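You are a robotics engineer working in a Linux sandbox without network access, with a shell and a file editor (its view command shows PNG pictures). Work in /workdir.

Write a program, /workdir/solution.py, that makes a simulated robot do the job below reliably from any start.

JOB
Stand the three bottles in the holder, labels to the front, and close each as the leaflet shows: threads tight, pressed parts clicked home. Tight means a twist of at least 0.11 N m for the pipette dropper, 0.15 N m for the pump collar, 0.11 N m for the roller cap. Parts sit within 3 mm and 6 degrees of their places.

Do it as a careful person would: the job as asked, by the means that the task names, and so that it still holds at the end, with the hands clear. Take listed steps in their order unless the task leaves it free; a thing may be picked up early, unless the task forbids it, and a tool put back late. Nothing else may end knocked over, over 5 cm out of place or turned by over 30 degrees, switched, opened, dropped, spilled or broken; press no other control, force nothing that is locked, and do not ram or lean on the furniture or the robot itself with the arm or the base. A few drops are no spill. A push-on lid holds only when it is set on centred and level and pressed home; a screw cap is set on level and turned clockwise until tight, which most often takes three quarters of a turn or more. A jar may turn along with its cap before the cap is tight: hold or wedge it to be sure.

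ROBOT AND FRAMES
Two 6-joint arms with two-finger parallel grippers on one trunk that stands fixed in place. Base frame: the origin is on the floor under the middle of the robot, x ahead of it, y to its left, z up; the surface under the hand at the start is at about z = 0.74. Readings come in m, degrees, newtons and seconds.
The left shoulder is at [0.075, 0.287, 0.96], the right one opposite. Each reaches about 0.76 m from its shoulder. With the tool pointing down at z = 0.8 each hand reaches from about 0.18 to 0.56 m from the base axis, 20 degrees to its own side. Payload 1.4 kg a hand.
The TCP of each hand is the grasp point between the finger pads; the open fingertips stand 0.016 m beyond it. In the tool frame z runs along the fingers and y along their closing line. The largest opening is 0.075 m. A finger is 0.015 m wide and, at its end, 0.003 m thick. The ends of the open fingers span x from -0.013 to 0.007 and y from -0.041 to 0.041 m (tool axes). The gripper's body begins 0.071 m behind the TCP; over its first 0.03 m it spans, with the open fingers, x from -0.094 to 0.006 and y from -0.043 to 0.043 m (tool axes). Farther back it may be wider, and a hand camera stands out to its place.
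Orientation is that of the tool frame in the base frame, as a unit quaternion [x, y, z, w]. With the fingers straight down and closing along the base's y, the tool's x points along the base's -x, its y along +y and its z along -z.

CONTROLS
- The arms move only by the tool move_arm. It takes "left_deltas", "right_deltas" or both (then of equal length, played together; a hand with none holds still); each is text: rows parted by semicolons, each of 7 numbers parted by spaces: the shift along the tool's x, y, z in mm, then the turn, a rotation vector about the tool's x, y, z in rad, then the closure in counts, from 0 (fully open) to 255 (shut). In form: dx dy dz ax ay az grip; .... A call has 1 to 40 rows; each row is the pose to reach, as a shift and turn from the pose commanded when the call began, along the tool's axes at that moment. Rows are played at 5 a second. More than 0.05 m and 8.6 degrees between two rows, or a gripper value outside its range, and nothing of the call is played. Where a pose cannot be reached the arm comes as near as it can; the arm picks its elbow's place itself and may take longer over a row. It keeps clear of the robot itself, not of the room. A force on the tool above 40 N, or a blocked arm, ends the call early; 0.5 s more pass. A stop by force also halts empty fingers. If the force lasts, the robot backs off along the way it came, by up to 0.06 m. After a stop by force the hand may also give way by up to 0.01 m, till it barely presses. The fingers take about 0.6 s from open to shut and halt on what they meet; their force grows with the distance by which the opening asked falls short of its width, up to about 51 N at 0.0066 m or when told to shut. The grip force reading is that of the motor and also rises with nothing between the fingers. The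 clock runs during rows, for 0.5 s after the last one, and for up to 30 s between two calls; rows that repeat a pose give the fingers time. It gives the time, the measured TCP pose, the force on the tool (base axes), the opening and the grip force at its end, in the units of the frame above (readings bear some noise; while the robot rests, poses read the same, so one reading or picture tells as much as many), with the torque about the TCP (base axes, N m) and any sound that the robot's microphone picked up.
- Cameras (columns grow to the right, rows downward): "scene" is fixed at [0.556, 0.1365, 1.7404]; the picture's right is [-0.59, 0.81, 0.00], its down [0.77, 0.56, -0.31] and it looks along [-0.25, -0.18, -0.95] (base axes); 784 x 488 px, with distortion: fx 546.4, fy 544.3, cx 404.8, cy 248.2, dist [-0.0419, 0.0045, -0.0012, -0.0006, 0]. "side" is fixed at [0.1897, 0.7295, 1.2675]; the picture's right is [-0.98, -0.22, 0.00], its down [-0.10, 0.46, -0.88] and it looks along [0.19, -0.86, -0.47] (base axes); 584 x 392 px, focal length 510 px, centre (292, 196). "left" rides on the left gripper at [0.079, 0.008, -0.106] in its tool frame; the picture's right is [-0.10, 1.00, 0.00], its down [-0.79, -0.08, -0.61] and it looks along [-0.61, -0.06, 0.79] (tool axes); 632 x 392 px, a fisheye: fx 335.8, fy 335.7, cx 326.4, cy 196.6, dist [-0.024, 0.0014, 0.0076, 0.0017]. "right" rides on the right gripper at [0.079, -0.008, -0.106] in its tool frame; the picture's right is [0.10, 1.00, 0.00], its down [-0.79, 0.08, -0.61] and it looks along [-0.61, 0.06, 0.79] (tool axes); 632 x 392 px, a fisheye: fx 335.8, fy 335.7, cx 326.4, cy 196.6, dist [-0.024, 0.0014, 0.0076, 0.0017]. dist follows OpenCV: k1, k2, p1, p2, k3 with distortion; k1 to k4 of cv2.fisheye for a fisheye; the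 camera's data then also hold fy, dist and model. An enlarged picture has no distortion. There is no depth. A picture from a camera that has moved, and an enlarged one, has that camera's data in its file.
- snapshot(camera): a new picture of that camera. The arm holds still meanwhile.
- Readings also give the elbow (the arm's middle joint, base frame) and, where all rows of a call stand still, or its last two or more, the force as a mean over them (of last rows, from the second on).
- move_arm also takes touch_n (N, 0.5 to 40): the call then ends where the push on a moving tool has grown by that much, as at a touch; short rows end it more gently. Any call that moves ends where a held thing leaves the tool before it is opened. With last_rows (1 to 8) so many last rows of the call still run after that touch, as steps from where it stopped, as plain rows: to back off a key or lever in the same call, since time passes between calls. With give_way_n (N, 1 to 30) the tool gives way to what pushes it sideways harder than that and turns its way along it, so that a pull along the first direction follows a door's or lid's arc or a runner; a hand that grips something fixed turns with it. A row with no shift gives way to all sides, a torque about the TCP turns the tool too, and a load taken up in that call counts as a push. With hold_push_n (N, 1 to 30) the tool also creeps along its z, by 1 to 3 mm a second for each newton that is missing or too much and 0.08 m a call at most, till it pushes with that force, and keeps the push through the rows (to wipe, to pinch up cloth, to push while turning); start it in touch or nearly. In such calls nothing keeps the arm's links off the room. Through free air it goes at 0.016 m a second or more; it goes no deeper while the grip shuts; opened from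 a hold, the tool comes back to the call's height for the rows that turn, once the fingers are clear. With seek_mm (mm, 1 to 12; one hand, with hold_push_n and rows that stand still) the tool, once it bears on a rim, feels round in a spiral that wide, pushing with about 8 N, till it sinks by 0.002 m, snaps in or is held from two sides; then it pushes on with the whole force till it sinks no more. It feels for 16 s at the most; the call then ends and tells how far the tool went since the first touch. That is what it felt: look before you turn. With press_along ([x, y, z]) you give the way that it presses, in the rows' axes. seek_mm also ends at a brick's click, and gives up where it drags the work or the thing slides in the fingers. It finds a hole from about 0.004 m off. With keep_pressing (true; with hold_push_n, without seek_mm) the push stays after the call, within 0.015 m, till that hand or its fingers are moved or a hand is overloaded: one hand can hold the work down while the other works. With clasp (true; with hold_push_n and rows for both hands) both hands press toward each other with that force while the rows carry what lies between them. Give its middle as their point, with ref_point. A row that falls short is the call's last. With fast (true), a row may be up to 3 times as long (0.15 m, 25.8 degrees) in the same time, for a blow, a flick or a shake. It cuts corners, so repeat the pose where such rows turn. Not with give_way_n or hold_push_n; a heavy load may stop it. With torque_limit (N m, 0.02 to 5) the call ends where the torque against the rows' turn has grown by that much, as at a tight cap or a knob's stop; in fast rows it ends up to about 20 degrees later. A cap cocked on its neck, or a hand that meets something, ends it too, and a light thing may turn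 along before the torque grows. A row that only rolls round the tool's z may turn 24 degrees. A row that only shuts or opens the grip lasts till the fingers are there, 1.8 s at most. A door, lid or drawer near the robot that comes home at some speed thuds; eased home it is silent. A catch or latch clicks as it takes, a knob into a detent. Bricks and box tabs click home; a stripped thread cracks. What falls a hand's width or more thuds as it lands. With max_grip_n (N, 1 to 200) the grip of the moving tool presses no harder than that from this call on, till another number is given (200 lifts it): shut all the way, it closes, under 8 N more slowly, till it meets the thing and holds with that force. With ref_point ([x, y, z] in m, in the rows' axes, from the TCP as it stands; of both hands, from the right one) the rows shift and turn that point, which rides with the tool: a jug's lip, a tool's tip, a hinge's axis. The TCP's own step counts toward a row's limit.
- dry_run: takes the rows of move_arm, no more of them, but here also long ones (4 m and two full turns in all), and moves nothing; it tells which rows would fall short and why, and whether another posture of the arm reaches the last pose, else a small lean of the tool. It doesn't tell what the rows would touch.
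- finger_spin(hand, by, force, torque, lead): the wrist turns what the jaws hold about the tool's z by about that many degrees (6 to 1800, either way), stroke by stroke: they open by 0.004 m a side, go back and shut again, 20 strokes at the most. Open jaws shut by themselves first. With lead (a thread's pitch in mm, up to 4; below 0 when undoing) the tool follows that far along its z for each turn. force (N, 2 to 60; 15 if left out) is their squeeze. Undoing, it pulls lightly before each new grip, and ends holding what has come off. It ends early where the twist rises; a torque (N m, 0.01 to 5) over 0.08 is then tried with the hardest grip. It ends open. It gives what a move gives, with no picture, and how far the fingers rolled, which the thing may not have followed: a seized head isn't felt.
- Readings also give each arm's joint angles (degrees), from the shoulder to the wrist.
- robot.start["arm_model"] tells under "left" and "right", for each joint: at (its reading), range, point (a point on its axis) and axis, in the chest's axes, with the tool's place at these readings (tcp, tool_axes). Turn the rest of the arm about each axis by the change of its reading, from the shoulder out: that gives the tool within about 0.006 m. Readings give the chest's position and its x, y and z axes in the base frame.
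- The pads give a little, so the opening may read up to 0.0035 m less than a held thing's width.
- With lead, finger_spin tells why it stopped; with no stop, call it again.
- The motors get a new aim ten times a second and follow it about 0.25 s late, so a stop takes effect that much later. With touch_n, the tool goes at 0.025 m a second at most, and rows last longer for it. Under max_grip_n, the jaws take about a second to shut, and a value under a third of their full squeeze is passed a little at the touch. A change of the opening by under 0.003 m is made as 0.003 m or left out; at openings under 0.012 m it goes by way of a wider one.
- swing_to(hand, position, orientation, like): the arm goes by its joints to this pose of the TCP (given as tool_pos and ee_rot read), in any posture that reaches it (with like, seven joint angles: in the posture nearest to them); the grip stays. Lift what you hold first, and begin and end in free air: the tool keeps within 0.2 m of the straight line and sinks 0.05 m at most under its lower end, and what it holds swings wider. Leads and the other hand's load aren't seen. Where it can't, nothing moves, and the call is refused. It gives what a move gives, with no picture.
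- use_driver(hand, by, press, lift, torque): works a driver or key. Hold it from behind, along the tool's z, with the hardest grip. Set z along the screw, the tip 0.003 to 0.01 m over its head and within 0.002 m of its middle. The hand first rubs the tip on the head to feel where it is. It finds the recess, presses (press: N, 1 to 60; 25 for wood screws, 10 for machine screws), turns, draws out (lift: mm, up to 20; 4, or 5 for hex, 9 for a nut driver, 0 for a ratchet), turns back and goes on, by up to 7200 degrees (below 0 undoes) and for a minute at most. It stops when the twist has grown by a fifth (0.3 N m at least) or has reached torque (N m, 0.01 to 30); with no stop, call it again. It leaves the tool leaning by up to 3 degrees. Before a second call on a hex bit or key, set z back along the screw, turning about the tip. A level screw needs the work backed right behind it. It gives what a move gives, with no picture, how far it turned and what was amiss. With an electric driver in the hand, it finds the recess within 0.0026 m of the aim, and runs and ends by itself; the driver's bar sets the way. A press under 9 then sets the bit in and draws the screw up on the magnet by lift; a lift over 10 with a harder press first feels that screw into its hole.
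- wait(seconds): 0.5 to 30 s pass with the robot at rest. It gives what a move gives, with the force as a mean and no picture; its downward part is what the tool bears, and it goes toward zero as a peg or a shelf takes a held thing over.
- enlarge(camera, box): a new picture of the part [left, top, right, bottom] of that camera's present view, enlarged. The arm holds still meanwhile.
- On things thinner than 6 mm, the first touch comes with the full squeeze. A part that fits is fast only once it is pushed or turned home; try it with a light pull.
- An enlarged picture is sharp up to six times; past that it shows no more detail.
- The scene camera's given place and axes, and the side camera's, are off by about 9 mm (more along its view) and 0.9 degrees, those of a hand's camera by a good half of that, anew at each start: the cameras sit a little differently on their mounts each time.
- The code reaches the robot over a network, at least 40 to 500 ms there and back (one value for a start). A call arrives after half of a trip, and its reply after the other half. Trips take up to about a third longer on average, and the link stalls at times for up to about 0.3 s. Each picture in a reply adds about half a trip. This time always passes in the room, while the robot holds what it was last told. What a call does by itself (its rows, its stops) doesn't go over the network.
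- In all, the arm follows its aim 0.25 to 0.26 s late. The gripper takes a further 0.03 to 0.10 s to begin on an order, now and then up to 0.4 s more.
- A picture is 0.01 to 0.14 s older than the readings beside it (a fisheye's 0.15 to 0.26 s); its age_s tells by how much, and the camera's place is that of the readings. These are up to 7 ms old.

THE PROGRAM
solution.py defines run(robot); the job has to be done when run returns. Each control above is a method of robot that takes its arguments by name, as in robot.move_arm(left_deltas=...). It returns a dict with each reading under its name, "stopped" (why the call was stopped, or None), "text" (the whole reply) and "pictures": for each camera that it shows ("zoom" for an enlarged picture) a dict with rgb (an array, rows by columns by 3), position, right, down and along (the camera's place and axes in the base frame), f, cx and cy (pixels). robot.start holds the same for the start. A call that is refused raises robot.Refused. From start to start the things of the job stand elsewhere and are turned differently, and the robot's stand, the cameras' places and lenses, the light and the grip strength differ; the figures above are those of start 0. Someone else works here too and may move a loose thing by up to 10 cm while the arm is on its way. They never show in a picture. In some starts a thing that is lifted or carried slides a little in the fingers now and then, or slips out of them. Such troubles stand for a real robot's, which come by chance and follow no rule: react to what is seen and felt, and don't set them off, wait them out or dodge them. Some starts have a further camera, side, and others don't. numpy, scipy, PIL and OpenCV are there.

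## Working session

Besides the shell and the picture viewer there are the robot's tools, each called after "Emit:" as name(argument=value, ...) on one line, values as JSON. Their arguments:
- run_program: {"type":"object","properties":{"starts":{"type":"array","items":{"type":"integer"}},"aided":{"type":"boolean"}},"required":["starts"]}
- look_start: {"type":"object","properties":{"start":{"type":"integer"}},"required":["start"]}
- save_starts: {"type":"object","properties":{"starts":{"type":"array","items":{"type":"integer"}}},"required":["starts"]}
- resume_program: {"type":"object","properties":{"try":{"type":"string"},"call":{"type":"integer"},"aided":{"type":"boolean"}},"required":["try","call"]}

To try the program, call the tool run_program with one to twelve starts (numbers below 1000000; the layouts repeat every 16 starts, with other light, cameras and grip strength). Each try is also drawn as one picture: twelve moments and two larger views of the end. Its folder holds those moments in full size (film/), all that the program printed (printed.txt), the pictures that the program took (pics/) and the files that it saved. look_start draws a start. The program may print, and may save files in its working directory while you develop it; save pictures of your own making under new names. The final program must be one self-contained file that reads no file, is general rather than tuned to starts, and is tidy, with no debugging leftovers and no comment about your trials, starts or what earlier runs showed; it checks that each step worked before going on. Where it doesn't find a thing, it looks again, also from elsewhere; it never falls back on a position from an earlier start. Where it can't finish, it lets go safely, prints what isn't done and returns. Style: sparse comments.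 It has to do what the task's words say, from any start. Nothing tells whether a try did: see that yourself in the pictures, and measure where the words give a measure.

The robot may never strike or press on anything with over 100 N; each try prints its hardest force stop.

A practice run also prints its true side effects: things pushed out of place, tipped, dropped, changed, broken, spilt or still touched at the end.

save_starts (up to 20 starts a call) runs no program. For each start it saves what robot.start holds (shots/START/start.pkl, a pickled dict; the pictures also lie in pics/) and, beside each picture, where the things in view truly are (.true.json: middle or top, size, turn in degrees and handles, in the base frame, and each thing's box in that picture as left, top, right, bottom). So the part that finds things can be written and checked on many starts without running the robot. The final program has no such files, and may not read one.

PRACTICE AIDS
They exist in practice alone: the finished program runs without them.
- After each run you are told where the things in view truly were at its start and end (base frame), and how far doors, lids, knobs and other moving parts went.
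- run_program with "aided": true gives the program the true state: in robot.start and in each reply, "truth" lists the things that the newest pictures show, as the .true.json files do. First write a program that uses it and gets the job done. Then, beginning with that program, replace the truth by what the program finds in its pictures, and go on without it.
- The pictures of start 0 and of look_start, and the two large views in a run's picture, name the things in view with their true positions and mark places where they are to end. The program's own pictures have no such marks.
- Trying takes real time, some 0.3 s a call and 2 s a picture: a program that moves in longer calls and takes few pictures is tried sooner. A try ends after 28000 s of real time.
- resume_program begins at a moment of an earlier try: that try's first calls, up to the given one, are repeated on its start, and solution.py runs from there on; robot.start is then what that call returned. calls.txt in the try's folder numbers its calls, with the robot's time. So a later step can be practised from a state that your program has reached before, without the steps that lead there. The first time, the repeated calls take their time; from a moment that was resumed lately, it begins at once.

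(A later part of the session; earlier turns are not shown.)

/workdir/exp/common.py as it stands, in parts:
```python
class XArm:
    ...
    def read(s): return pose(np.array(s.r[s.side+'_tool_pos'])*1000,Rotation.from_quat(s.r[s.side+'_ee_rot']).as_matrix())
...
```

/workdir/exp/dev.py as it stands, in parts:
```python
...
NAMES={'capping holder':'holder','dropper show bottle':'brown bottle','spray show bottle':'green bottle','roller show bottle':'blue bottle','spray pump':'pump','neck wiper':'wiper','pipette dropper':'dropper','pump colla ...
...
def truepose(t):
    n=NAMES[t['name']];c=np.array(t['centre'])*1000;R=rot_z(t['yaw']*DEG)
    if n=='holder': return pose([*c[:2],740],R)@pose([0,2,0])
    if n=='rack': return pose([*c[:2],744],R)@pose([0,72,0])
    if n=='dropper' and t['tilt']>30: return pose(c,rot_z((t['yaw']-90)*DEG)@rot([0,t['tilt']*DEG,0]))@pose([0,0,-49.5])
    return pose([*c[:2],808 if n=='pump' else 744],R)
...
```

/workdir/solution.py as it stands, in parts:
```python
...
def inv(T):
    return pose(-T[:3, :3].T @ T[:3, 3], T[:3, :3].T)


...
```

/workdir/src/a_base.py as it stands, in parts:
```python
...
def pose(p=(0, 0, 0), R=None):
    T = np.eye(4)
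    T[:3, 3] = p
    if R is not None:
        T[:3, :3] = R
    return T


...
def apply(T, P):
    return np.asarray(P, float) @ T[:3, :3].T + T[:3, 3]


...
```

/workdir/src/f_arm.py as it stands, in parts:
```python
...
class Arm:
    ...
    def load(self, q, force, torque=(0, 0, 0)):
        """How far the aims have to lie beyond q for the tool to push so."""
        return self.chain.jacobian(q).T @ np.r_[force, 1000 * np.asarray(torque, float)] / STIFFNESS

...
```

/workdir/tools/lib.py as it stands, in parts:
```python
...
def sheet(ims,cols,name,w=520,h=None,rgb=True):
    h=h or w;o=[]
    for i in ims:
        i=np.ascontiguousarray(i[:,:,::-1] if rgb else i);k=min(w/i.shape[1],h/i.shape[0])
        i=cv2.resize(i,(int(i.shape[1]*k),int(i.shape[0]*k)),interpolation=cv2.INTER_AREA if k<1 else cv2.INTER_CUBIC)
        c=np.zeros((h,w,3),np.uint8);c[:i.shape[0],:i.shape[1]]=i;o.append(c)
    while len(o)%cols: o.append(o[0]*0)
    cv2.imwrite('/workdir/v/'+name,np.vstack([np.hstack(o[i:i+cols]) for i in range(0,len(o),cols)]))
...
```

```bash
cd /workdir && cat exp/dev.py exp/m1.py exp/planchk.py tools/mk.py tools/lib.py tools/show.py tools/ed.py tools/build.py
```

```text
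import base64, zlib, traceback
NAMES={'capping holder':'holder','dropper show bottle':'brown bottle','spray show bottle':'green bottle','roller show bottle':'blue bottle','spray pump':'pump','neck wiper':'wiper','pipette dropper':'dropper','pump collar':'collar','spray button':'button','spray cover':'cover','roller ball':'ball','roller cap':'cap','closure tray':'rack'}
DBG['truth']={}
def TRUTH(n):
    t=DBG['truth'].get(n)
    return '' if t is None else '<%s %s y%d t%d>'%(n[:6],np.round(np.r_[t['centre'][:2],t['foot_top_z']]*1000).astype(int),t['yaw'],t['tilt'])
def truepose(t):
    n=NAMES[t['name']];c=np.array(t['centre'])*1000;R=rot_z(t['yaw']*DEG)
    if n=='holder': return pose([*c[:2],740],R)@pose([0,2,0])
    if n=='rack': return pose([*c[:2],744],R)@pose([0,72,0])
    if n=='dropper' and t['tilt']>30: return pose(c,rot_z((t['yaw']-90)*DEG)@rot([0,t['tilt']*DEG,0]))@pose([0,0,-49.5])
    return pose([*c[:2],808 if n=='pump' else 744],R)
def from_truth(cell):
    for n,t in DBG['truth'].items():
        th=cell.things[n];th.known=True;th.put(cell.belief.room,truepose(t),doubt(1.5,.1,.1,.7) if n!='dropper' else doubt(2,2,3,0))
SKIP=('belief','cell','robot','solid','skin','at','things','arms','frames')
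def _enc(cell,v):
    if isinstance(v,(Frame,Size)): return('@f',cell.belief.frames.index(v))
    if isinstance(v,Arm): return('@a',cell.arms.index(v))
    return v
def _dec(cell,v):
    if isinstance(v,tuple) and len(v)==2 and isinstance(v[0],str) and v[0][0]=='@': return (cell.belief.frames if v[0]=='@f' else cell.arms)[v[1]]
    return v
def state(cell):
    def d(o):
        o=dict(vars(o))
        if 'chain' in o: o['chain']=vars(o['chain'])
        if 'lens' in o: o['lens']={k:v for k,v in o['lens'].items() if k!='rgb'}
        return {k:_enc(cell,v) for k,v in o.items() if k not in SKIP}
    return dict(objs=[d(o) for o in[cell]+cell.arms+cell.belief.frames],cov=cell.belief.cov)
def restore(cell,S):
    for o,d in zip([cell]+cell.arms+cell.belief.frames,S['objs']):
        for k,v in d.items():
            if k=='chain': c=Chain.__new__(Chain);vars(c).update(v);v=c
            if k=='lens': v=dict(v,rgb=np.zeros((392,632,3),np.uint8))
            setattr(o,k,_dec(cell,v))
    n=len(S['cov']);cell.belief.cov[:n,:n]=S['cov']
def MARK(tag):
    dbg('=====',tag,'t=%.0f'%DBG.get('clock',0),'real %.0f'%(time.time()-DBG['t0']));dump('mark',(tag,zlib.compress(pickle.dumps(state(DBG['cell'])))))
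_call=Cell.call
def _logged(self,name,**k):
    DBG['calls']+=1;r=_call(self,name,**k);DBG['cell']=self
    if r.get('clock') is not None: DBG['clock']=r['clock']
    for t in r.get('truth') or[]:
        if t['name'] in NAMES: DBG['truth'][NAMES[t['name']]]=t
    extra=[l for l in r['text'].split('\n') if l and not l.startswith(('clock','left_','right_','chest','left joints','right joints','truth'))]
    if name not in('enlarge','snapshot') and(extra or r['stopped']): dbg('  TEXT',str(extra)[:400])
    return r
Cell.call=_logged
def _flush():
    if DBG.get('pic') is not None:
        P=DBG['pic'];P['fits']=[(_name(s),T,g,[(_name(b),B) for b,B in bl]) for s,T,g,bl in DBG['draw']];dump('pic',P)
    DBG['pic']=None;DBG['draw']=[]
def _name(s):
    return('F',s.width/1.02,s.margin) if isinstance(s,Fingers) else([n for n in SHAPES if SHAPES[n] is s]+['?'])[0]
_view=View.__init__
def _saved(self,p):
    _view(self,p);_flush();DBG['npic']+=1;cv2.imwrite('p%03d.jpg'%DBG['npic'],np.asarray(p['rgb'])[:,:,::-1],[1,97,cv2.IMWRITE_JPEG_SAMPLING_FACTOR,cv2.IMWRITE_JPEG_SAMPLING_FACTOR_444])
    DBG['pic']=dict({k:v for k,v in p.items() if k!='rgb'},n=DBG['npic'],at=DBG['calls'],truth=dict(DBG['truth']),state=zlib.compress(pickle.dumps(state(DBG['cell']))) if DBG.get('keep') else None);dbg(' pic',DBG['npic'],'f %d'%p['f'])
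View.__init__=_saved
def begin(robot):
    DBG['t0']=time.time()
    for t in robot.start.get('truth') or[]:
        if t['name'] in NAMES: DBG['truth'][NAMES[t['name']]]=t
    if RESUME:
        calls,start,S=pickle.loads(base64.b64decode(RESUME));now=robot.start
        class R:
            def __getattr__(s,k): return start if k=='start' else getattr(robot,k)
        cell=Cell(R());cell.robot=robot;restore(cell,pickle.loads(zlib.decompress(S)));DBG['calls']=0;DBG['base']=calls;dump('start',start)
    else:
        cell=Cell(robot);dump('start',{k:({c:dict(p,rgb=p['rgb'][:1,:1]) for c,p in v.items()} if k=='pictures' else v) for k,v in robot.start.items()})
    DBG['cell']=cell
    return cell
def steps(cell,*todo):
    for tag,f in todo:
        MARK(tag)
        try: f()
        except Exception as e:
            dbg('FAILED',traceback.format_exc()[-700:]);print('FAILED',tag,repr(e));break
    MARK('end');_flush()
def run(robot):
    c=begin(robot)
    steps(c,('screw collar',lambda:screw(c,c.things['collar'],HOLDS['collar'],seat_of(c,'collar'),.22)),('button',lambda:put_on(c,'button',42)),('cover',lambda:put_on(c,'cover',42)))
import sys; sys.path.insert(0,'/workdir')
from tools.lib import *
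src('a','b','c','d','e','f','g','h','j','k',g=globals())
import json,time
exec(open('/workdir/exp/dev.py').read().split("SKIP=")[0])
out=[]
def dbg(*a): out.append(' '.join('%.1f'%x if isinstance(x,(float,np.floating)) else str(np.round(x) if isinstance(x,np.ndarray) else x) for x in a))
def fake(st):
    class R: start=pickle.load(open(f'/workdir/shots/{st}/start.pkl','rb'))
    c=Cell(R);DBG['truth']={}
    for s in (st,st+16,st+32):
      for f in glob.glob(f'/workdir/shots/{s}/pics/*.true.json'):
        j=json.load(open(f))
        for t in (j if isinstance(j,list) else j['things']):
            if t['name'] in NAMES: DBG['truth'].setdefault(NAMES[t['name']],t)
    from_truth(c);return c
def spots(c):
    th=c.things;P=np.array([th[n].place() for n in('cap','cover',*BOTTLES) if th[n].known]);m=P.mean(0)
    c.spots=[m,*[(m+p)/2 for p in P],*P]+[apply(th['rack'].pose(),[x,y,0]) for x in(-40,40) for y in(-60,-130)]
if __name__=='__main__':
  for st in map(int,sys.argv[2:]):
    c=fake(st);th=c.things;spots(c);print('--',st,[n for n in th if not th[n].known])
    for n in('green bottle','brown bottle','blue bottle','wiper','dropper','pump','collar','button','cover','ball','cap'):
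        p=th[n];seat=seat_of(c,n)
        if p.known and(sys.argv[1]=='all' or n in sys.argv[1]):
          for flip in range(1+(n=='dropper')):
            t0=time.time();out.clear()
            if flip: p.local=turned(p.local,np.pi*UP,apply(p.local,[0,0,49.5]))
            try: plan_carry(c,p,HOLDS[n],seat,66 if n=='pump' else 15)
            except Failed as e: out.append(str(e))
            print(out[0][12:],'|',out[1].replace('PLAN '+n,''),'(%.0fs)'%(time.time()-t0))
        p.put(seat.base,seat.local,np.zeros((6,6)));p.known=True
        if n in('dropper','collar','cap') and sys.argv[1]=='all': out.clear();plan_strokes(c,p,HOLDS[n]);print(out[0])
import sys,glob,base64
sys.path.insert(0,'/workdir')
from tools.lib import *
# mk.py main.py [run tag]  -> dev solution.py (optionally resumed from a mark)
main=sys.argv[1];res=''
if len(sys.argv)>2:
    L=load(sys.argv[2]);st=[x for k,c,x in L if k=='start'][0];c,x=[(c,x) for k,c,x in L if k=='mark' and x[0]==sys.argv[3]][-1]
    res=base64.b64encode(pickle.dumps((c,st,x[1]))).decode();n=len(open(rd(sys.argv[2])+'/calls.txt').read().strip().split('\n'));last=max(c for k,c,x in L)
    print('resume',rd(sys.argv[2]),'call',n-last+c)
txt='\n\n'.join(open(f).read() for f in sorted(glob.glob('/workdir/src/*.py'))+['/workdir/exp/dev.py',main])+'\nRESUME=%r\n'%res
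compile(txt,'solution.py','exec');open('/workdir/solution.py','w').write(txt)
import pickle,glob,sys,cv2,numpy as np
np.set_printoptions(precision=2,suppress=True,linewidth=200)
def rd(r):
    r=str(r)
    if '/' in r: return r
    a=r.split('.')
    return sorted(glob.glob('/workdir/runs/%03d_start%s'%(int(a[0]),a[1] if len(a)>1 else '*')))[0]
def load(r):
    o=[]
    with open(rd(r)+'/log.pkl','rb') as f:
        while 1:
            try:o.append(pickle.load(f))
            except EOFError:break
    return o
class Pic(dict):
    def __missing__(s,k):
        if k=='rgb': return cv2.imread(glob.glob(s['dir']+'/p%03d.*'%s['n'])[0])[:,:,::-1].copy()
        raise KeyError(k)
def pics(r): return [Pic(x,dir=rd(r),call=c) for k,c,x in load(r) if k=='pic']
def sheet(ims,cols,name,w=520,h=None,rgb=True):
    h=h or w;o=[]
    for i in ims:
        i=np.ascontiguousarray(i[:,:,::-1] if rgb else i);k=min(w/i.shape[1],h/i.shape[0])
        i=cv2.resize(i,(int(i.shape[1]*k),int(i.shape[0]*k)),interpolation=cv2.INTER_AREA if k<1 else cv2.INTER_CUBIC)
        c=np.zeros((h,w,3),np.uint8);c[:i.shape[0],:i.shape[1]]=i;o.append(c)
    while len(o)%cols: o.append(o[0]*0)
    cv2.imwrite('/workdir/v/'+name,np.vstack([np.hstack(o[i:i+cols]) for i in range(0,len(o),cols)]))
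def src(*names,g=None):
    for n in names:
        f=glob.glob('/workdir/src/%s_*.py'%n)[0]
        exec(compile(open(f).read(),f,'exec'),g)
def draw(v,items,k=1,blockers=(),crop=None):
    im=np.clip(v.rgb,0,255).astype(np.uint8)
    im=cv2.resize(im,None,fx=k,fy=k,interpolation=cv2.INTER_CUBIC);allp=[]
    for s,T in items:
        P,t=v.visible_edges(s,T,[b for b in list(items)+list(blockers) if b[1] is not T])
        if len(P)==0: continue
        Q,uv,n=v.outline(P,t,T);off,cl=v.nearest_edges(uv,n,2.0)
        for u,o,c in zip((uv+.5)*k-.5,off,cl):
            cv2.circle(im,(int(round(u[0])),int(round(u[1]))),1,(0,255,0) if c>.5 and abs(o)<.8 else (255,0,0),-1);allp.append(u)
    if crop is not None and allp:
        a=np.maximum(np.min(allp,0)-crop,0).astype(int);b=(np.max(allp,0)+crop).astype(int);im=im[a[1]:b[1],a[0]:b[0]]
    return im
def fitdims(G,make,x0,sig,obs,prior,rounds=3,reach=(4,3,2),gap=5,verbose=True):
    """obs: list of [view,T,mean,blockers]; refines dims and poses together (Schur complement)."""
    from scipy.spatial import cKDTree
    x=np.array(x0,float);x0=x.copy();sig=np.array(sig,float)
    for it in range(rounds*3):
        r=reach[min(it//3,len(reach)-1)];H=np.diag(1/sig**2);b=H@(x0-x);S=make(x);keep=[];res=[]
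        Sd=[make(x+0.05*np.eye(len(x))[j]) for j in range(len(x))]
        for o in obs:
            v,T,mean,bl=o[:4];pr=o[4] if len(o)>4 else prior
            P,t=v.visible_edges(S,T,bl,gap)
            if len(P)<8: continue
            Q,uv,n=v.outline(P,t,T);off,cl=v.nearest_edges(uv,n,r)
            g=np.c_[n,-(n*Q[:,:2]).sum(1)/Q[:,2]]*v.f/Q[:,2:]@T[:3,:3];J=np.c_[g,np.cross(P,g)];D=[]
            for s in Sd:
                P2,t2=s.edges(G['inv'](T)[:3,3],gap*np.linalg.norm(T[:3,3])/v.f);d,i=cKDTree(np.c_[P2,t2*3]).query(np.c_[P,t*3])
                e=P2[i]-P;tm=G['unit'](t+t2[i]);e-=tm*(e*tm).sum(1)[:,None];e[np.linalg.norm(e,axis=1)>.12]=0
                D.append((e*g).sum(1)/.05)
            D=np.array(D).T;w=cl/(1+(off/(r/3))**2)**2*min(1,60/len(P))/.3**2
            A=J.T@(w[:,None]*J)+pr;B=J.T@(w[:,None]*D);a=J.T@(w*off)+pr@G['twist'](G['inv'](T)@mean);Ai=np.linalg.inv(A)
            H+=D.T@(w[:,None]*D)-B.T@Ai@B;b+=D.T@(w*off)-B.T@Ai@a;keep.append((o,Ai,a,B));res.append((cl*np.exp(-.5*(off/.8)**2)).mean())
        dx=np.linalg.solve(H,b);x+=dx
        for o,Ai,a,B in keep:o[1]=o[1]@G['from_twist'](Ai@(a-B@dx))
    if verbose: print('dims',x,'\n  sd',np.sqrt(np.diag(np.linalg.inv(H))),'support',np.round(np.mean(res),3),np.round(np.min(res),3))
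    return x
def plots(panels,cols,name,w=260,h=220):
    """panels: list of (title,[(x,y,style,colour index)])"""
    C=[(200,0,0),(0,140,255),(0,160,0),(0,0,220),(180,0,180),(120,120,0),(0,0,0),(130,130,130)];ims=[]
    for title,ser in panels:
        im=np.full((h,w,3),255,np.uint8);X=np.concatenate([s[0] for s in ser]);Y=np.concatenate([s[1] for s in ser])
        x0,x1,y0,y1=X.min(),X.max()+1e-6,Y.min(),Y.max()+1e-6
        f=lambda x,y:(int(8+(x-x0)/(x1-x0)*(w-16)),int(h-18-(y-y0)/(y1-y0)*(h-38)))
        cv2.line(im,f(x0,0),f(x1,0),(200,)*3);cv2.line(im,f(0,y0),f(0,y1),(200,)*3);cv2.rectangle(im,(0,0),(w-1,h-1),(0,0,0))
        for x,y,st,c in ser:
            p=[f(a,b) for a,b in zip(x,y)]
            if '-' in st: cv2.polylines(im,[np.array(p)],False,C[c%8],1,cv2.LINE_AA)
            if 'o' in st:
                for q in p: cv2.circle(im,q,2,C[c%8],-1,cv2.LINE_AA)
        cv2.putText(im,title,(4,12),0,.42,(0,0,0),1,cv2.LINE_AA);cv2.putText(im,'x %.2f..%.2f  y %.2f..%.2f'%(x0,x1,y0,y1),(4,h-4),0,.42,(0,0,0),1,cv2.LINE_AA);ims.append(im)
    sheet(ims,cols,name,w,h,rgb=False)
def show(G,r,ns,name='a.jpg',cols=4,w=480,plain=False,crop=None):
    P={p['n']:p for p in pics(r)};ims=[];S=lambda n:G['Fingers'](*n[1:]) if isinstance(n,tuple) else G['SHAPES'][n]
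    for n in ns:
        p=P[n];v=G['View'](dict(p,rgb=p['rgb']));im=np.clip(v.rgb,0,255).astype(np.uint8)
        if not plain:
            for s,T,g,bl in p['fits']:
                if s=='?': continue
                Q,t=v.visible_edges(S(s),T,[(S(b),B) for b,B in bl],7)
                if len(Q)==0: continue
                _,uv,nn=v.outline(Q,t,T);off,cl=v.nearest_edges(uv,nn,2.0)
                for u,o,c in zip(uv,off,cl): cv2.circle(im,(int(round(u[0])),int(round(u[1]))),1,((0,255,0) if g else(255,255,0)) if c>.5 and abs(o)<.8 else (255,0,0),-1)
        im=np.ascontiguousarray(im[::-1,::-1] if im.shape[0]==im.shape[1] else im);cv2.putText(im,str(n),(5,28),0,1,(255,0,255),2);ims.append(im)
    sheet(ims,cols,name,w)
import sys; sys.path.insert(0,'/workdir')
from tools.lib import *
src('a','b','c','d','e',g=globals())
a=sys.argv[2:];plain='plain' in a;ns=[]
for x in a:
    if x[0].isdigit(): r=[int(y) for y in x.split('-')];ns+=list(range(r[0],r[-1]+1))
c=min(len(ns),4 if len(ns)<=12 else 6)
show(globals(),sys.argv[1],ns,cols=c,w=min(632,1600//c if len(ns)<=12 else 1920//c),plain=plain)
def sub(f,a,b,n=1):
    f='/workdir/'+f;s=open(f).read();assert s.count(a)>=1,(f,a);open(f,'w').write(s.replace(a,b) if n==0 else s.replace(a,b,n))
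def cut(f,a,b,new):
    f='/workdir/'+f;s=open(f).read();i=s.index(a);j=s.index(b,i+1) if b else len(s);open(f,'w').write(s[:i]+new+s[j:])
import sys,re
# build.py [final] files...  -> solution.py
a=sys.argv[1:]
final=a[0]=='final'
if final: a=a[1:]
txt='\n\n'.join(open(f).read() for f in a)
if final:
    txt='\n'.join(l for l in txt.split('\n') if not l.rstrip().endswith('#D'))
    txt=re.sub(r'\n{4,}','\n\n\n',txt)
open('/workdir/solution.py','w').write(txt)
compile(txt,'solution.py','exec')
```

```bash
cd /workdir && ls shots/3 shots/3/pics && python3 -c "
import json
j=json.load(open('shots/3/pics/000_scene.true.json'))
print(json.dumps(j)[:3000])
"
cat > /tmp/dv.py <<'E'
import sys; sys.path.insert(0,'/workdir')
from tools.lib import *
import json
ims=[]
for st in range(16):
    best=None
    for s in (st,st+16):
        for f in glob.glob(f'/workdir/shots/{s}/pics/*.true.json'):
            j=json.load(open(f))
            for t in (j if isinstance(j,list) else j['things']):
                if t['name']=='pipette dropper':
                    b=t['box'];a=max(b[2]-b[0],b[3]-b[1])
                    if best is None or a>best[0]: best=(a,f,b,t)
    if best is None: ims.append(np.zeros((10,10,3),np.uint8));continue
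    a,f,b,t=best
    im=cv2.imread(f.replace('.true.json','.png'));c=[(b[0]+b[2])/2,(b[1]+b[3])/2];h=a*1.1
    im=cv2.warpAffine(im,np.array([[200/h,0,200-c[0]*200/h],[0,200/h,200-c[1]*200/h]]),(400,400),flags=cv2.INTER_CUBIC)
    cv2.putText(im,'%d %s'%(st,f.split('_')[-1][:5]),(5,25),0,.8,(255,0,255),2);ims.append(im[:,:,::-1])
    print(st,t['centre'],t['yaw'],t['tilt'],t['foot_top_z'])
sheet(ims,4,'a.jpg',400)
E
python3 /tmp/dv.py
```

```text
shots/3:
pics
start.pkl

shots/3/pics:
000_left.json
000_left.png
000_left.true.json
000_right.json
000_right.png
000_right.true.json
000_scene.json
000_scene.png
000_scene.true.json
000_side.json
000_side.png
000_side.true.json
{"time_s": 0.0, "things": [{"name": "capping holder", "centre": [0.493, -0.075, 0.758], "size": [0.21, 0.09, 0.036], "yaw": -154.0, "tilt": 0, "foot_top_z": [0.74, 0.776], "box": [439, 210, 488, 321]}, {"name": "dropper show bottle", "centre": [0.609, 0.079, 0.781], "size": [0.034, 0.034, 0.074], "yaw": -88.0, "tilt": 0, "foot_top_z": [0.744, 0.818], "box": [401, 172, 421, 201]}, {"name": "spray show bottle", "centre": [0.536, 0.16, 0.781], "size": [0.034, 0.034, 0.074], "yaw": -88.0, "tilt": 0, "foot_top_z": [0.744, 0.818], "box": [348, 197, 371, 226]}, {"name": "roller show bottle", "centre": [0.611, 0.163, 0.781], "size": [0.034, 0.034, 0.074], "yaw": -88.0, "tilt": 0, "foot_top_z": [0.744, 0.818], "box": [358, 161, 379, 191]}, {"name": "spray pump", "centre": [0.605, -0.407, 0.789], "size": [0.02, 0.02, 0.079], "yaw": -88.0, "tilt": 0, "foot_top_z": [0.75, 0.829], "box": [660, 238, 671, 249]}, {"name": "neck wiper", "centre": [0.535, -0.323, 0.75], "size": [0.017, 0.017, 0.013], "yaw": -88.0, "tilt": 0, "foot_top_z": [0.744, 0.757], "box": [600, 270, 610, 279]}, {"name": "pipette dropper", "centre":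 [0.605, -0.28, 0.754], "size": [0.025, 0.025, 0.099], "yaw": 151.0, "tilt": 93, "foot_top_z": [0.738, 0.769], "box": [566, 222, 610, 251]}, {"name": "pump collar", "centre": [0.538, -0.423, 0.751], "size": [0.026, 0.026, 0.014], "yaw": -88.0, "tilt": 0, "foot_top_z": [0.744, 0.758], "box": [648, 278, 665, 294]}, {"name": "spray button", "centre": [0.464, -0.375, 0.751], "size": [0.014, 0.014, 0.014], "yaw": -88.0, "tilt": 0, "foot_top_z": [0.744, 0.758], "box": [620, 313, 630, 322]}, {"name": "spray cover", "centre": [0.469, 0.158, 0.767], "size": [0.033, 0.033, 0.047], "yaw": -88.0, "tilt": 0, "foot_top_z": [0.744, 0.791], "box": [342, 234, 362, 257]}, {"name": "roller ball", "centre": [0.537, -0.373, 0.755], "size": [0.015, 0.015, 0.022], "yaw": -88.0, "tilt": 0, "foot_top_z": [0.744, 0.766], "box": [626, 275, 636, 284]}, {"name": "roller cap", "centre": [0.494, 0.075, 0.759], "size": [0.024, 0.024, 0.031], "yaw": -88.0, "tilt": 0, "foot_top_z": [0.744, 0.775], "box": [391, 236, 404, 252]}, {"name": "show bottle tray", "centre": [0.543, 0.119, 0.745], "size": [0.17, 0.22, 0.011], "yaw": -88.0, "tilt": 0, "foot_top_z": [0.74, 0.751], "box": [328, 160, 436, 281]}, {"name": "closure tray", "centre": [0.532, -0.373, 0.774], "size": [0.17, 0.22, 0.068], "yaw": -88.0, "tilt": 0, "foot_top_z": [0.74, 0.808], "box": [579, 221, 680, 349]}]}
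0 [0.362, -0.264, 0.756] -162.0 85 [0.736, 0.775]
1 [0.39, -0.47, 0.752] 108.0 90 [0.735, 0.77]Traceback (most recent call last):
  File "/tmp/dv.py", line 12, in <module>
    b=t['box'];a=max(b[2]-b[0],b[3]-b[1])
      ~^^^^^^^
KeyError: 'box'
```

View /workdir/v/a.jpg

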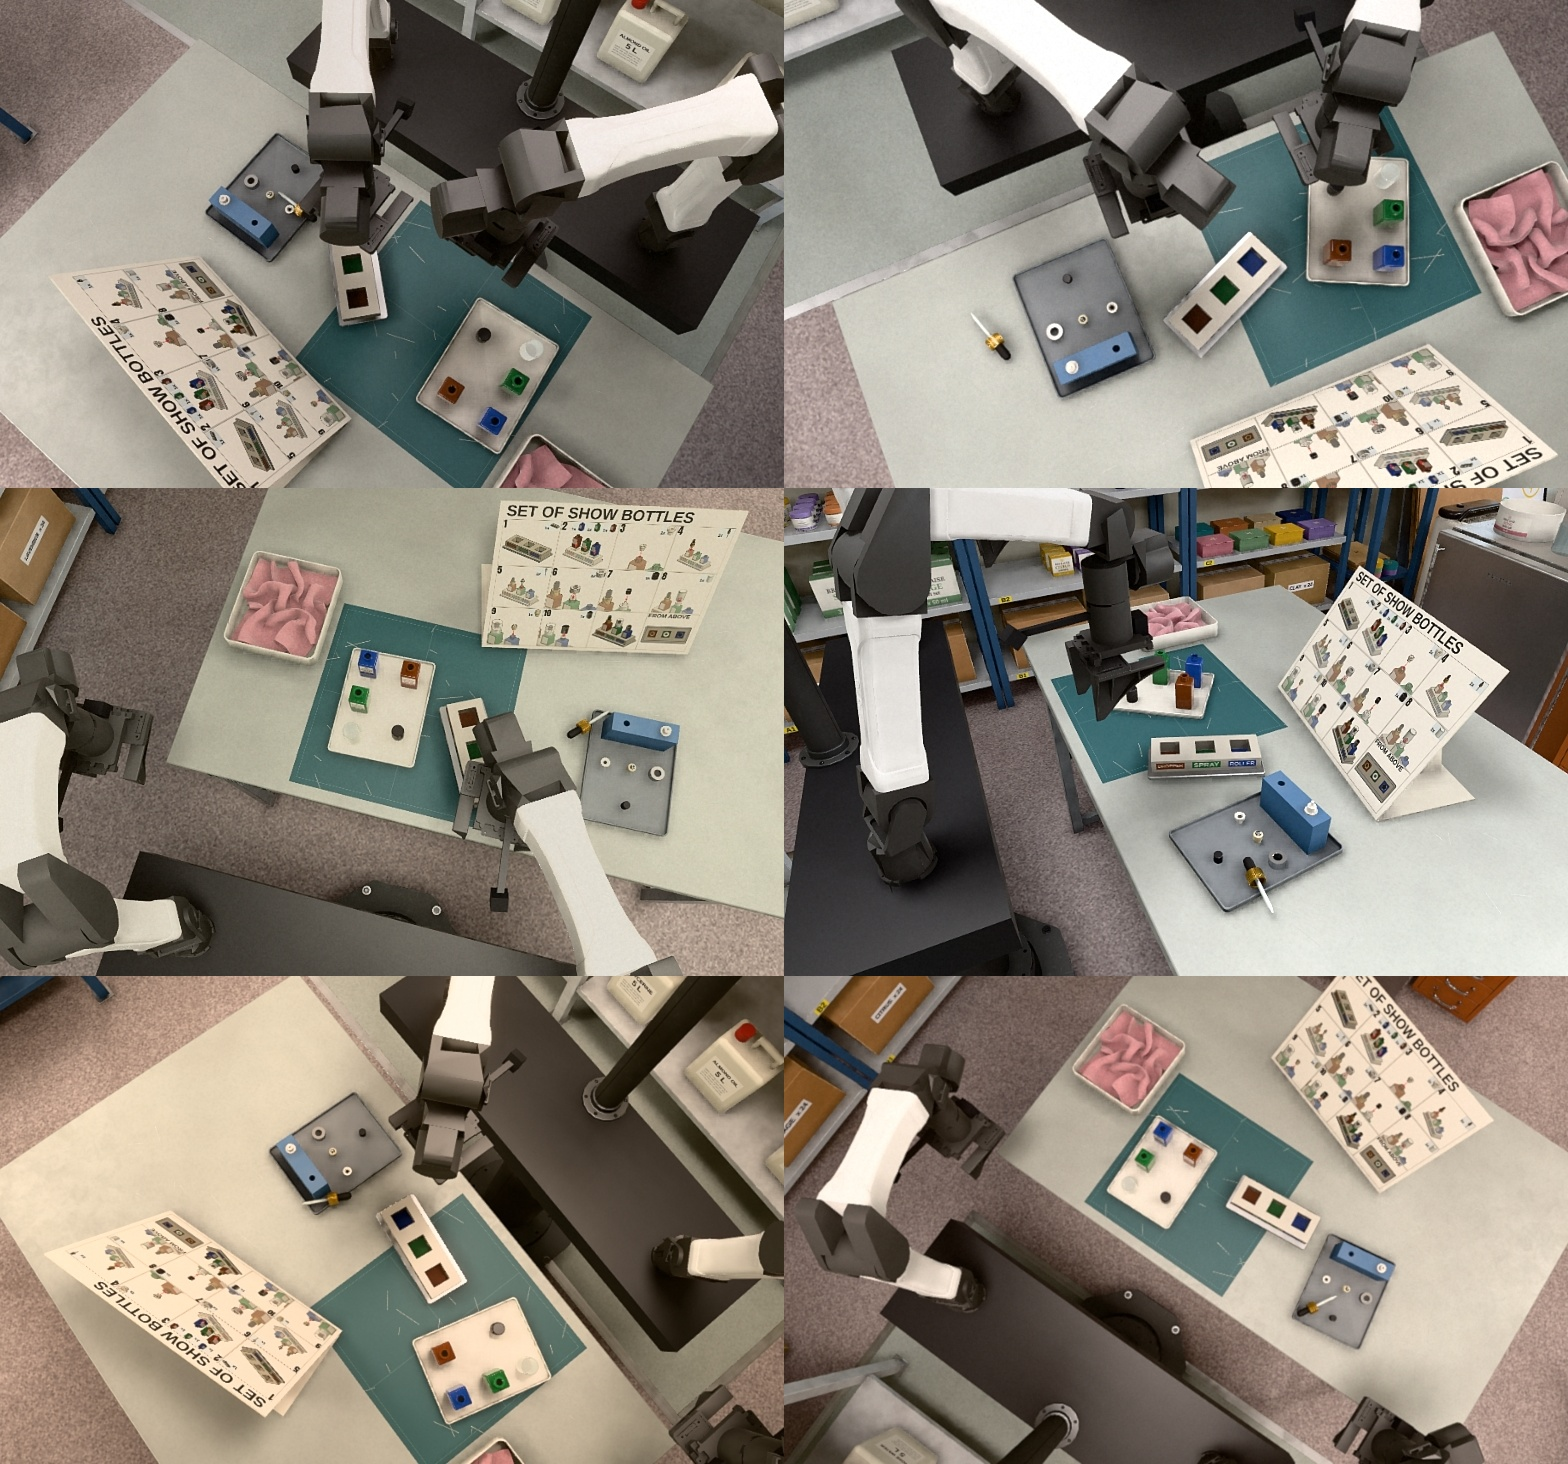

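```bash
cd /workdir && sed -i "s/if t\['name'\]=='pipette dropper':/if t['name']=='pipette dropper' and 'box' in t:/" /tmp/dv.py && python3 /tmp/dv.py
```

```text
0 [0.362, -0.264, 0.756] -162.0 85 [0.736, 0.775]
1 [0.39, -0.47, 0.752] 108.0 90 [0.735, 0.77]
2 [0.32, -0.43, 0.757] 35.0 90 [0.744, 0.769]
3 [0.605, -0.28, 0.754] 151.0 93 [0.738, 0.769]
4 [0.487, -0.451, 0.757] 82.0 90 [0.744, 0.769]
5 [0.337, -0.38, 0.756] 74.0 84 [0.733, 0.778]
6 [0.379, -0.333, 0.756] -56.0 90 [0.738, 0.774]
7 [0.345, -0.366, 0.756] 34.0 90 [0.742, 0.771]
8 [0.483, -0.184, 0.764] 162.0 90 [0.751, 0.776]
9 [0.358, -0.434, 0.756] -3.0 90 [0.742, 0.771]
10 [0.414, -0.499, 0.753] -96.0 90 [0.738, 0.767]
11 [0.461, -0.321, 0.757] 155.0 90 [0.744, 0.769]
12 [0.524, -0.269, 0.761] 15.0 95 [0.74, 0.782]
13 [0.345, -0.335, 0.756] -32.0 85 [0.736, 0.775]
14 [0.484, -0.446, 0.753] 116.0 90 [0.738, 0.767]
15 [0.481, -0.142, 0.761] 31.0 103 [0.735, 0.786]
```

View /workdir/v/a.jpg

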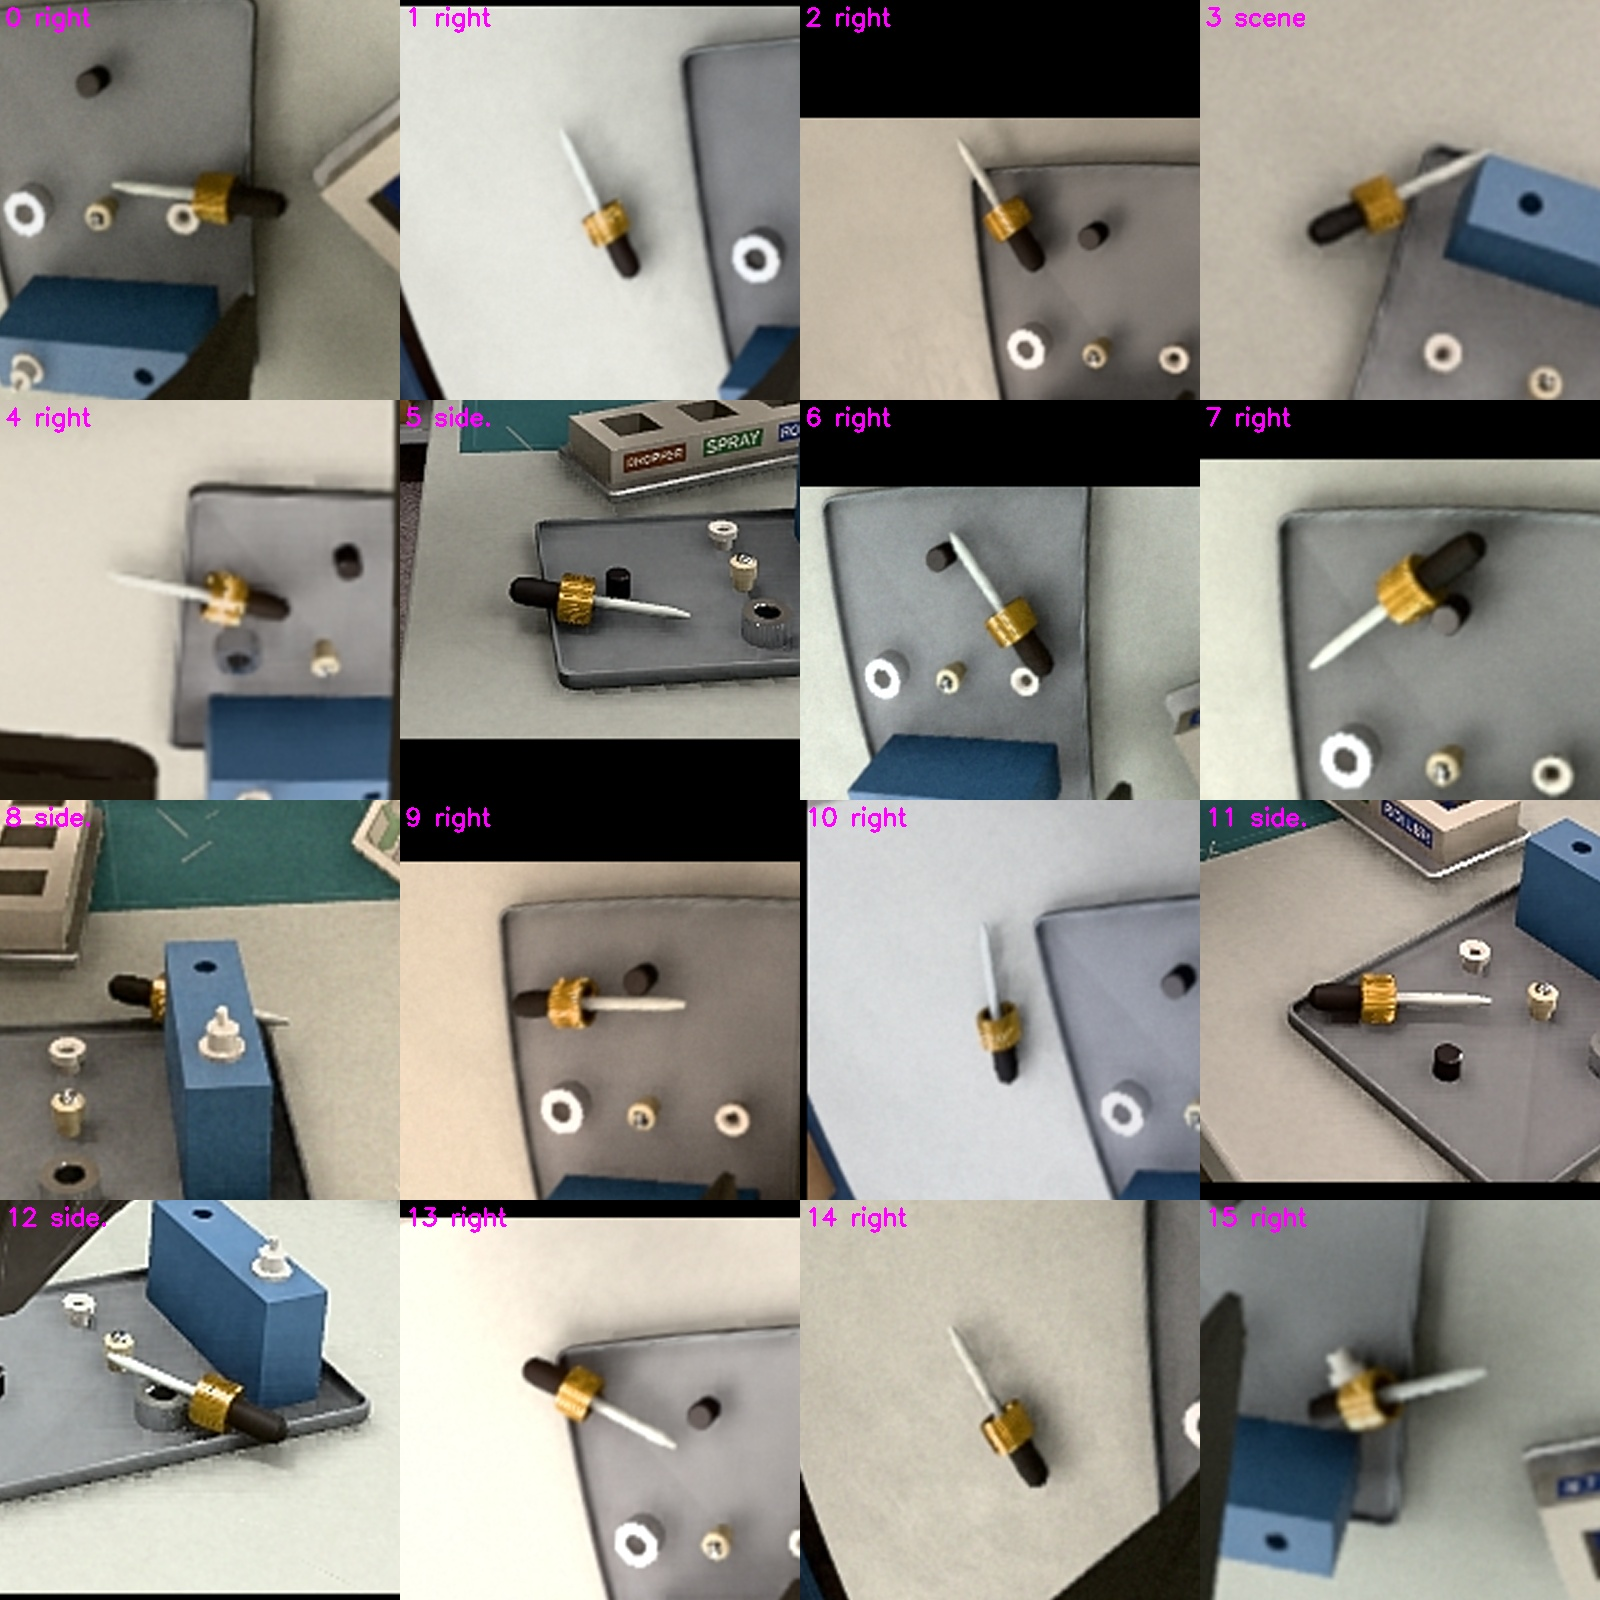

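```bash
cd /workdir && cat > /tmp/t.py <<'E'
import sys; sys.path.insert(0,'/workdir')
exec(open('/workdir/exp/planchk.py').read().split("if __name__")[0])
for st in range(32):
    T={}
    for f in glob.glob(f'/workdir/shots/{st}/pics/*.true.json'):
        for t in json.load(open(f))['things']:
            if t['name'] in NAMES: T[NAMES[t['name']]]=t
    r=inv(truepose(T['rack'])@pose([0,-72,0])) if 'rack' in T else None
    s=''
    for n in('wiper','ball','collar','button','dropper'):
        if n in T and r is not None: s+=' %s %s t%d'%(n,np.round(apply(r,np.array(T[n]['centre'])*1000)).astype(int),T[n]['tilt'])
    print(st,s,[ (n,t['tilt']) for n,t in T.items() if t['tilt']>1 and n!='dropper'],'yaw',T['dropper']['yaw']-T['rack']['yaw'] if 'dropper' in T and r is not None else '')
E
python3 /tmp/t.py
```

```text
0  wiper [-49   5   6] t0 ball [ 0  5 11] t0 collar [50  5  7] t0 button [  0 -68   7] t0 dropper [-56  -8  12] t85 [] yaw -72.0
1  wiper [-50   5   6] t0 ball [ 0  5 11] t0 collar [50  5  7] t0 button [  0 -68   7] t0 dropper [150 -30   8] t90 [] yaw 198.0
2  wiper [-50   5   6] t0 ball [ 0  5 11] t0 collar [50  6  7] t0 button [  0 -68   7] t0 dropper [ 61 -90  13] t90 [] yaw 127.0
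3  wiper [-50   5   6] t0 ball [ 0  5 11] t0 collar [50  4  7] t0 button [  0 -68   7] t0 dropper [-90  76  10] t93 [] yaw 239.0
4  wiper [-50   5   6] t0 ball [-1  5 11] t0 collar [50  6  7] t0 button [  0 -67   7] t0 dropper [ 75 -47  13] t90 [] yaw 167.0
5  wiper [-50   5   6] t0 ball [ 0  5 11] t0 collar [50  5  7] t0 button [  1 -68   7] t0 dropper [ 27 -83  12] t84 [] yaw 162.0
6  wiper [-50   5   7] t0 ball [ 0  5 11] t0 collar [50  5  7] t0 button [  0 -68   7] t0 dropper [-37 -41  12] t90 [] yaw 34.0
7  wiper [-50   5   6] t0 ball [ 0  5 11] t0 collar [50  5  7] t0 button [ -2 -64   8] t7 dropper [ 24 -69  12] t90 [('button', 7)] yaw 125.0
8  wiper [-50   4   6] t0 ball [ 0  5 11] t0 collar [50  5  7] t0 button [  0 -68   7] t0 dropper [-75  72  20] t90 [] yaw 253.0
9  wiper [-50   4   6] t0 ball [ 0  5 11] t0 collar [50  5  7] t0 button [  0 -68   7] t0 dropper [ 24 -57  12] t90 [] yaw 90.0
10  wiper [-50   5   6] t0 ball [ 0  5 11] t0 collar [50  5  7] t0 button [  1 -68   7] t0 dropper [125 -62   9] t90 [] yaw -8.0
11  wiper [-50   5   6] t0 ball [ 1  5 11] t0 collar [50  5  7] t0 button [  0 -68   7] t0 dropper [-46 -59  13] t90 [] yaw 236.0
12  wiper [-51   5   6] t0 ball [ 0  5 11] t0 collar [50  5  7] t0 button [  0 -68   7] t0 dropper [60 18 17] t95 [] yaw 115.0
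13  wiper [-51   6   6] t0 ball [-1  5 11] t0 collar [50  6  7] t0 button [ -1 -67   7] t0 dropper [ 58 -78  12] t85 [] yaw 54.0
14  wiper [-50   5   6] t0 ball [ 0  5 11] t0 collar [50  5  7] t0 button [  0 -68   7] t0 dropper [176  14   9] t90 [] yaw 206.0
15  wiper [-55  10   7] t71 ball [ 0  5 11] t0 collar [50  5  7] t0 button [ -1 -68   7] t0 dropper [-79  15  17] t103 [('wiper', 71)] yaw 121.0
16  wiper [-49   5   6] t0 ball [ 0  5 11] t0 collar [50  5  7] t0 button [  0 -68   7] t0 dropper [-56  -8  12] t85 [] yaw -72.0
17  wiper [-50   5   6] t0 ball [ 0  5 11] t0 collar [50  5  7] t0 button [  0 -68   7] t0 dropper [150 -30   8] t90 [] yaw 198.0
18  wiper [-50   5   6] t0 ball [ 0  5 11] t0 collar [50  6  7] t0 button [  0 -68   7] t0 dropper [ 61 -90  13] t90 [] yaw 127.0
19  wiper [-50   5   6] t0 ball [ 0  5 11] t0 collar [50  4  7] t0 button [  0 -68   7] t0 dropper [-90  76  10] t93 [] yaw 239.0
20  wiper [-50   5   6] t0 ball [-1  5 11] t0 collar [50  6  7] t0 button [  0 -67   7] t0 dropper [ 75 -47  13] t90 [] yaw 167.0
21  wiper [-50   5   6] t0 ball [ 0  5 11] t0 collar [50  5  7] t0 button [  1 -68   7] t0 dropper [ 27 -83  12] t84 [] yaw 162.0
22  wiper [-50   5   7] t0 ball [ 0  5 11] t0 collar [50  5  7] t0 button [  0 -68   7] t0 dropper [-37 -41  12] t90 [] yaw 34.0
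23  wiper [-50   5   6] t0 ball [ 0  5 11] t0 collar [50  5  7] t0 button [ -2 -64   8] t7 dropper [ 24 -69  12] t90 [('button', 7)] yaw 125.0
24  wiper [-50   4   6] t0 ball [ 0  5 11] t0 collar [50  5  7] t0 button [  0 -68   7] t0 dropper [-75  72  20] t90 [] yaw 253.0
25  wiper [-50   4   6] t0 ball [ 0  5 11] t0 collar [50  5  7] t0 button [  0 -68   7] t0 dropper [ 24 -57  12] t90 [] yaw 90.0
26  wiper [-50   5   6] t0 ball [ 0  5 11] t0 collar [50  5  7] t0 button [  1 -68   7] t0 dropper [125 -62   9] t90 [] yaw -8.0
27  wiper [-50   5   6] t0 ball [ 1  5 11] t0 collar [50  5  7] t0 button [  0 -68   7] t0 dropper [-46 -59  13] t90 [] yaw 236.0
28  wiper [-51   5   6] t0 ball [ 0  5 11] t0 collar [50  5  7] t0 button [  0 -68   7] t0 dropper [60 18 17] t95 [] yaw 115.0
29  wiper [-51   6   6] t0 ball [-1  5 11] t0 collar [50  6  7] t0 button [ -1 -67   7] t0 dropper [ 58 -78  12] t85 [] yaw 54.0
30  wiper [-50   5   6] t0 ball [ 0  5 11] t0 collar [50  5  7] t0 button [  0 -68   7] t0 dropper [176  14   9] t90 [] yaw 206.0
31  wiper [-55  10   7] t71 ball [ 0  5 11] t0 collar [50  5  7] t0 button [ -1 -68   7] t0 dropper [-79  15  17] t103 [('wiper', 71)] yaw 121.0
```

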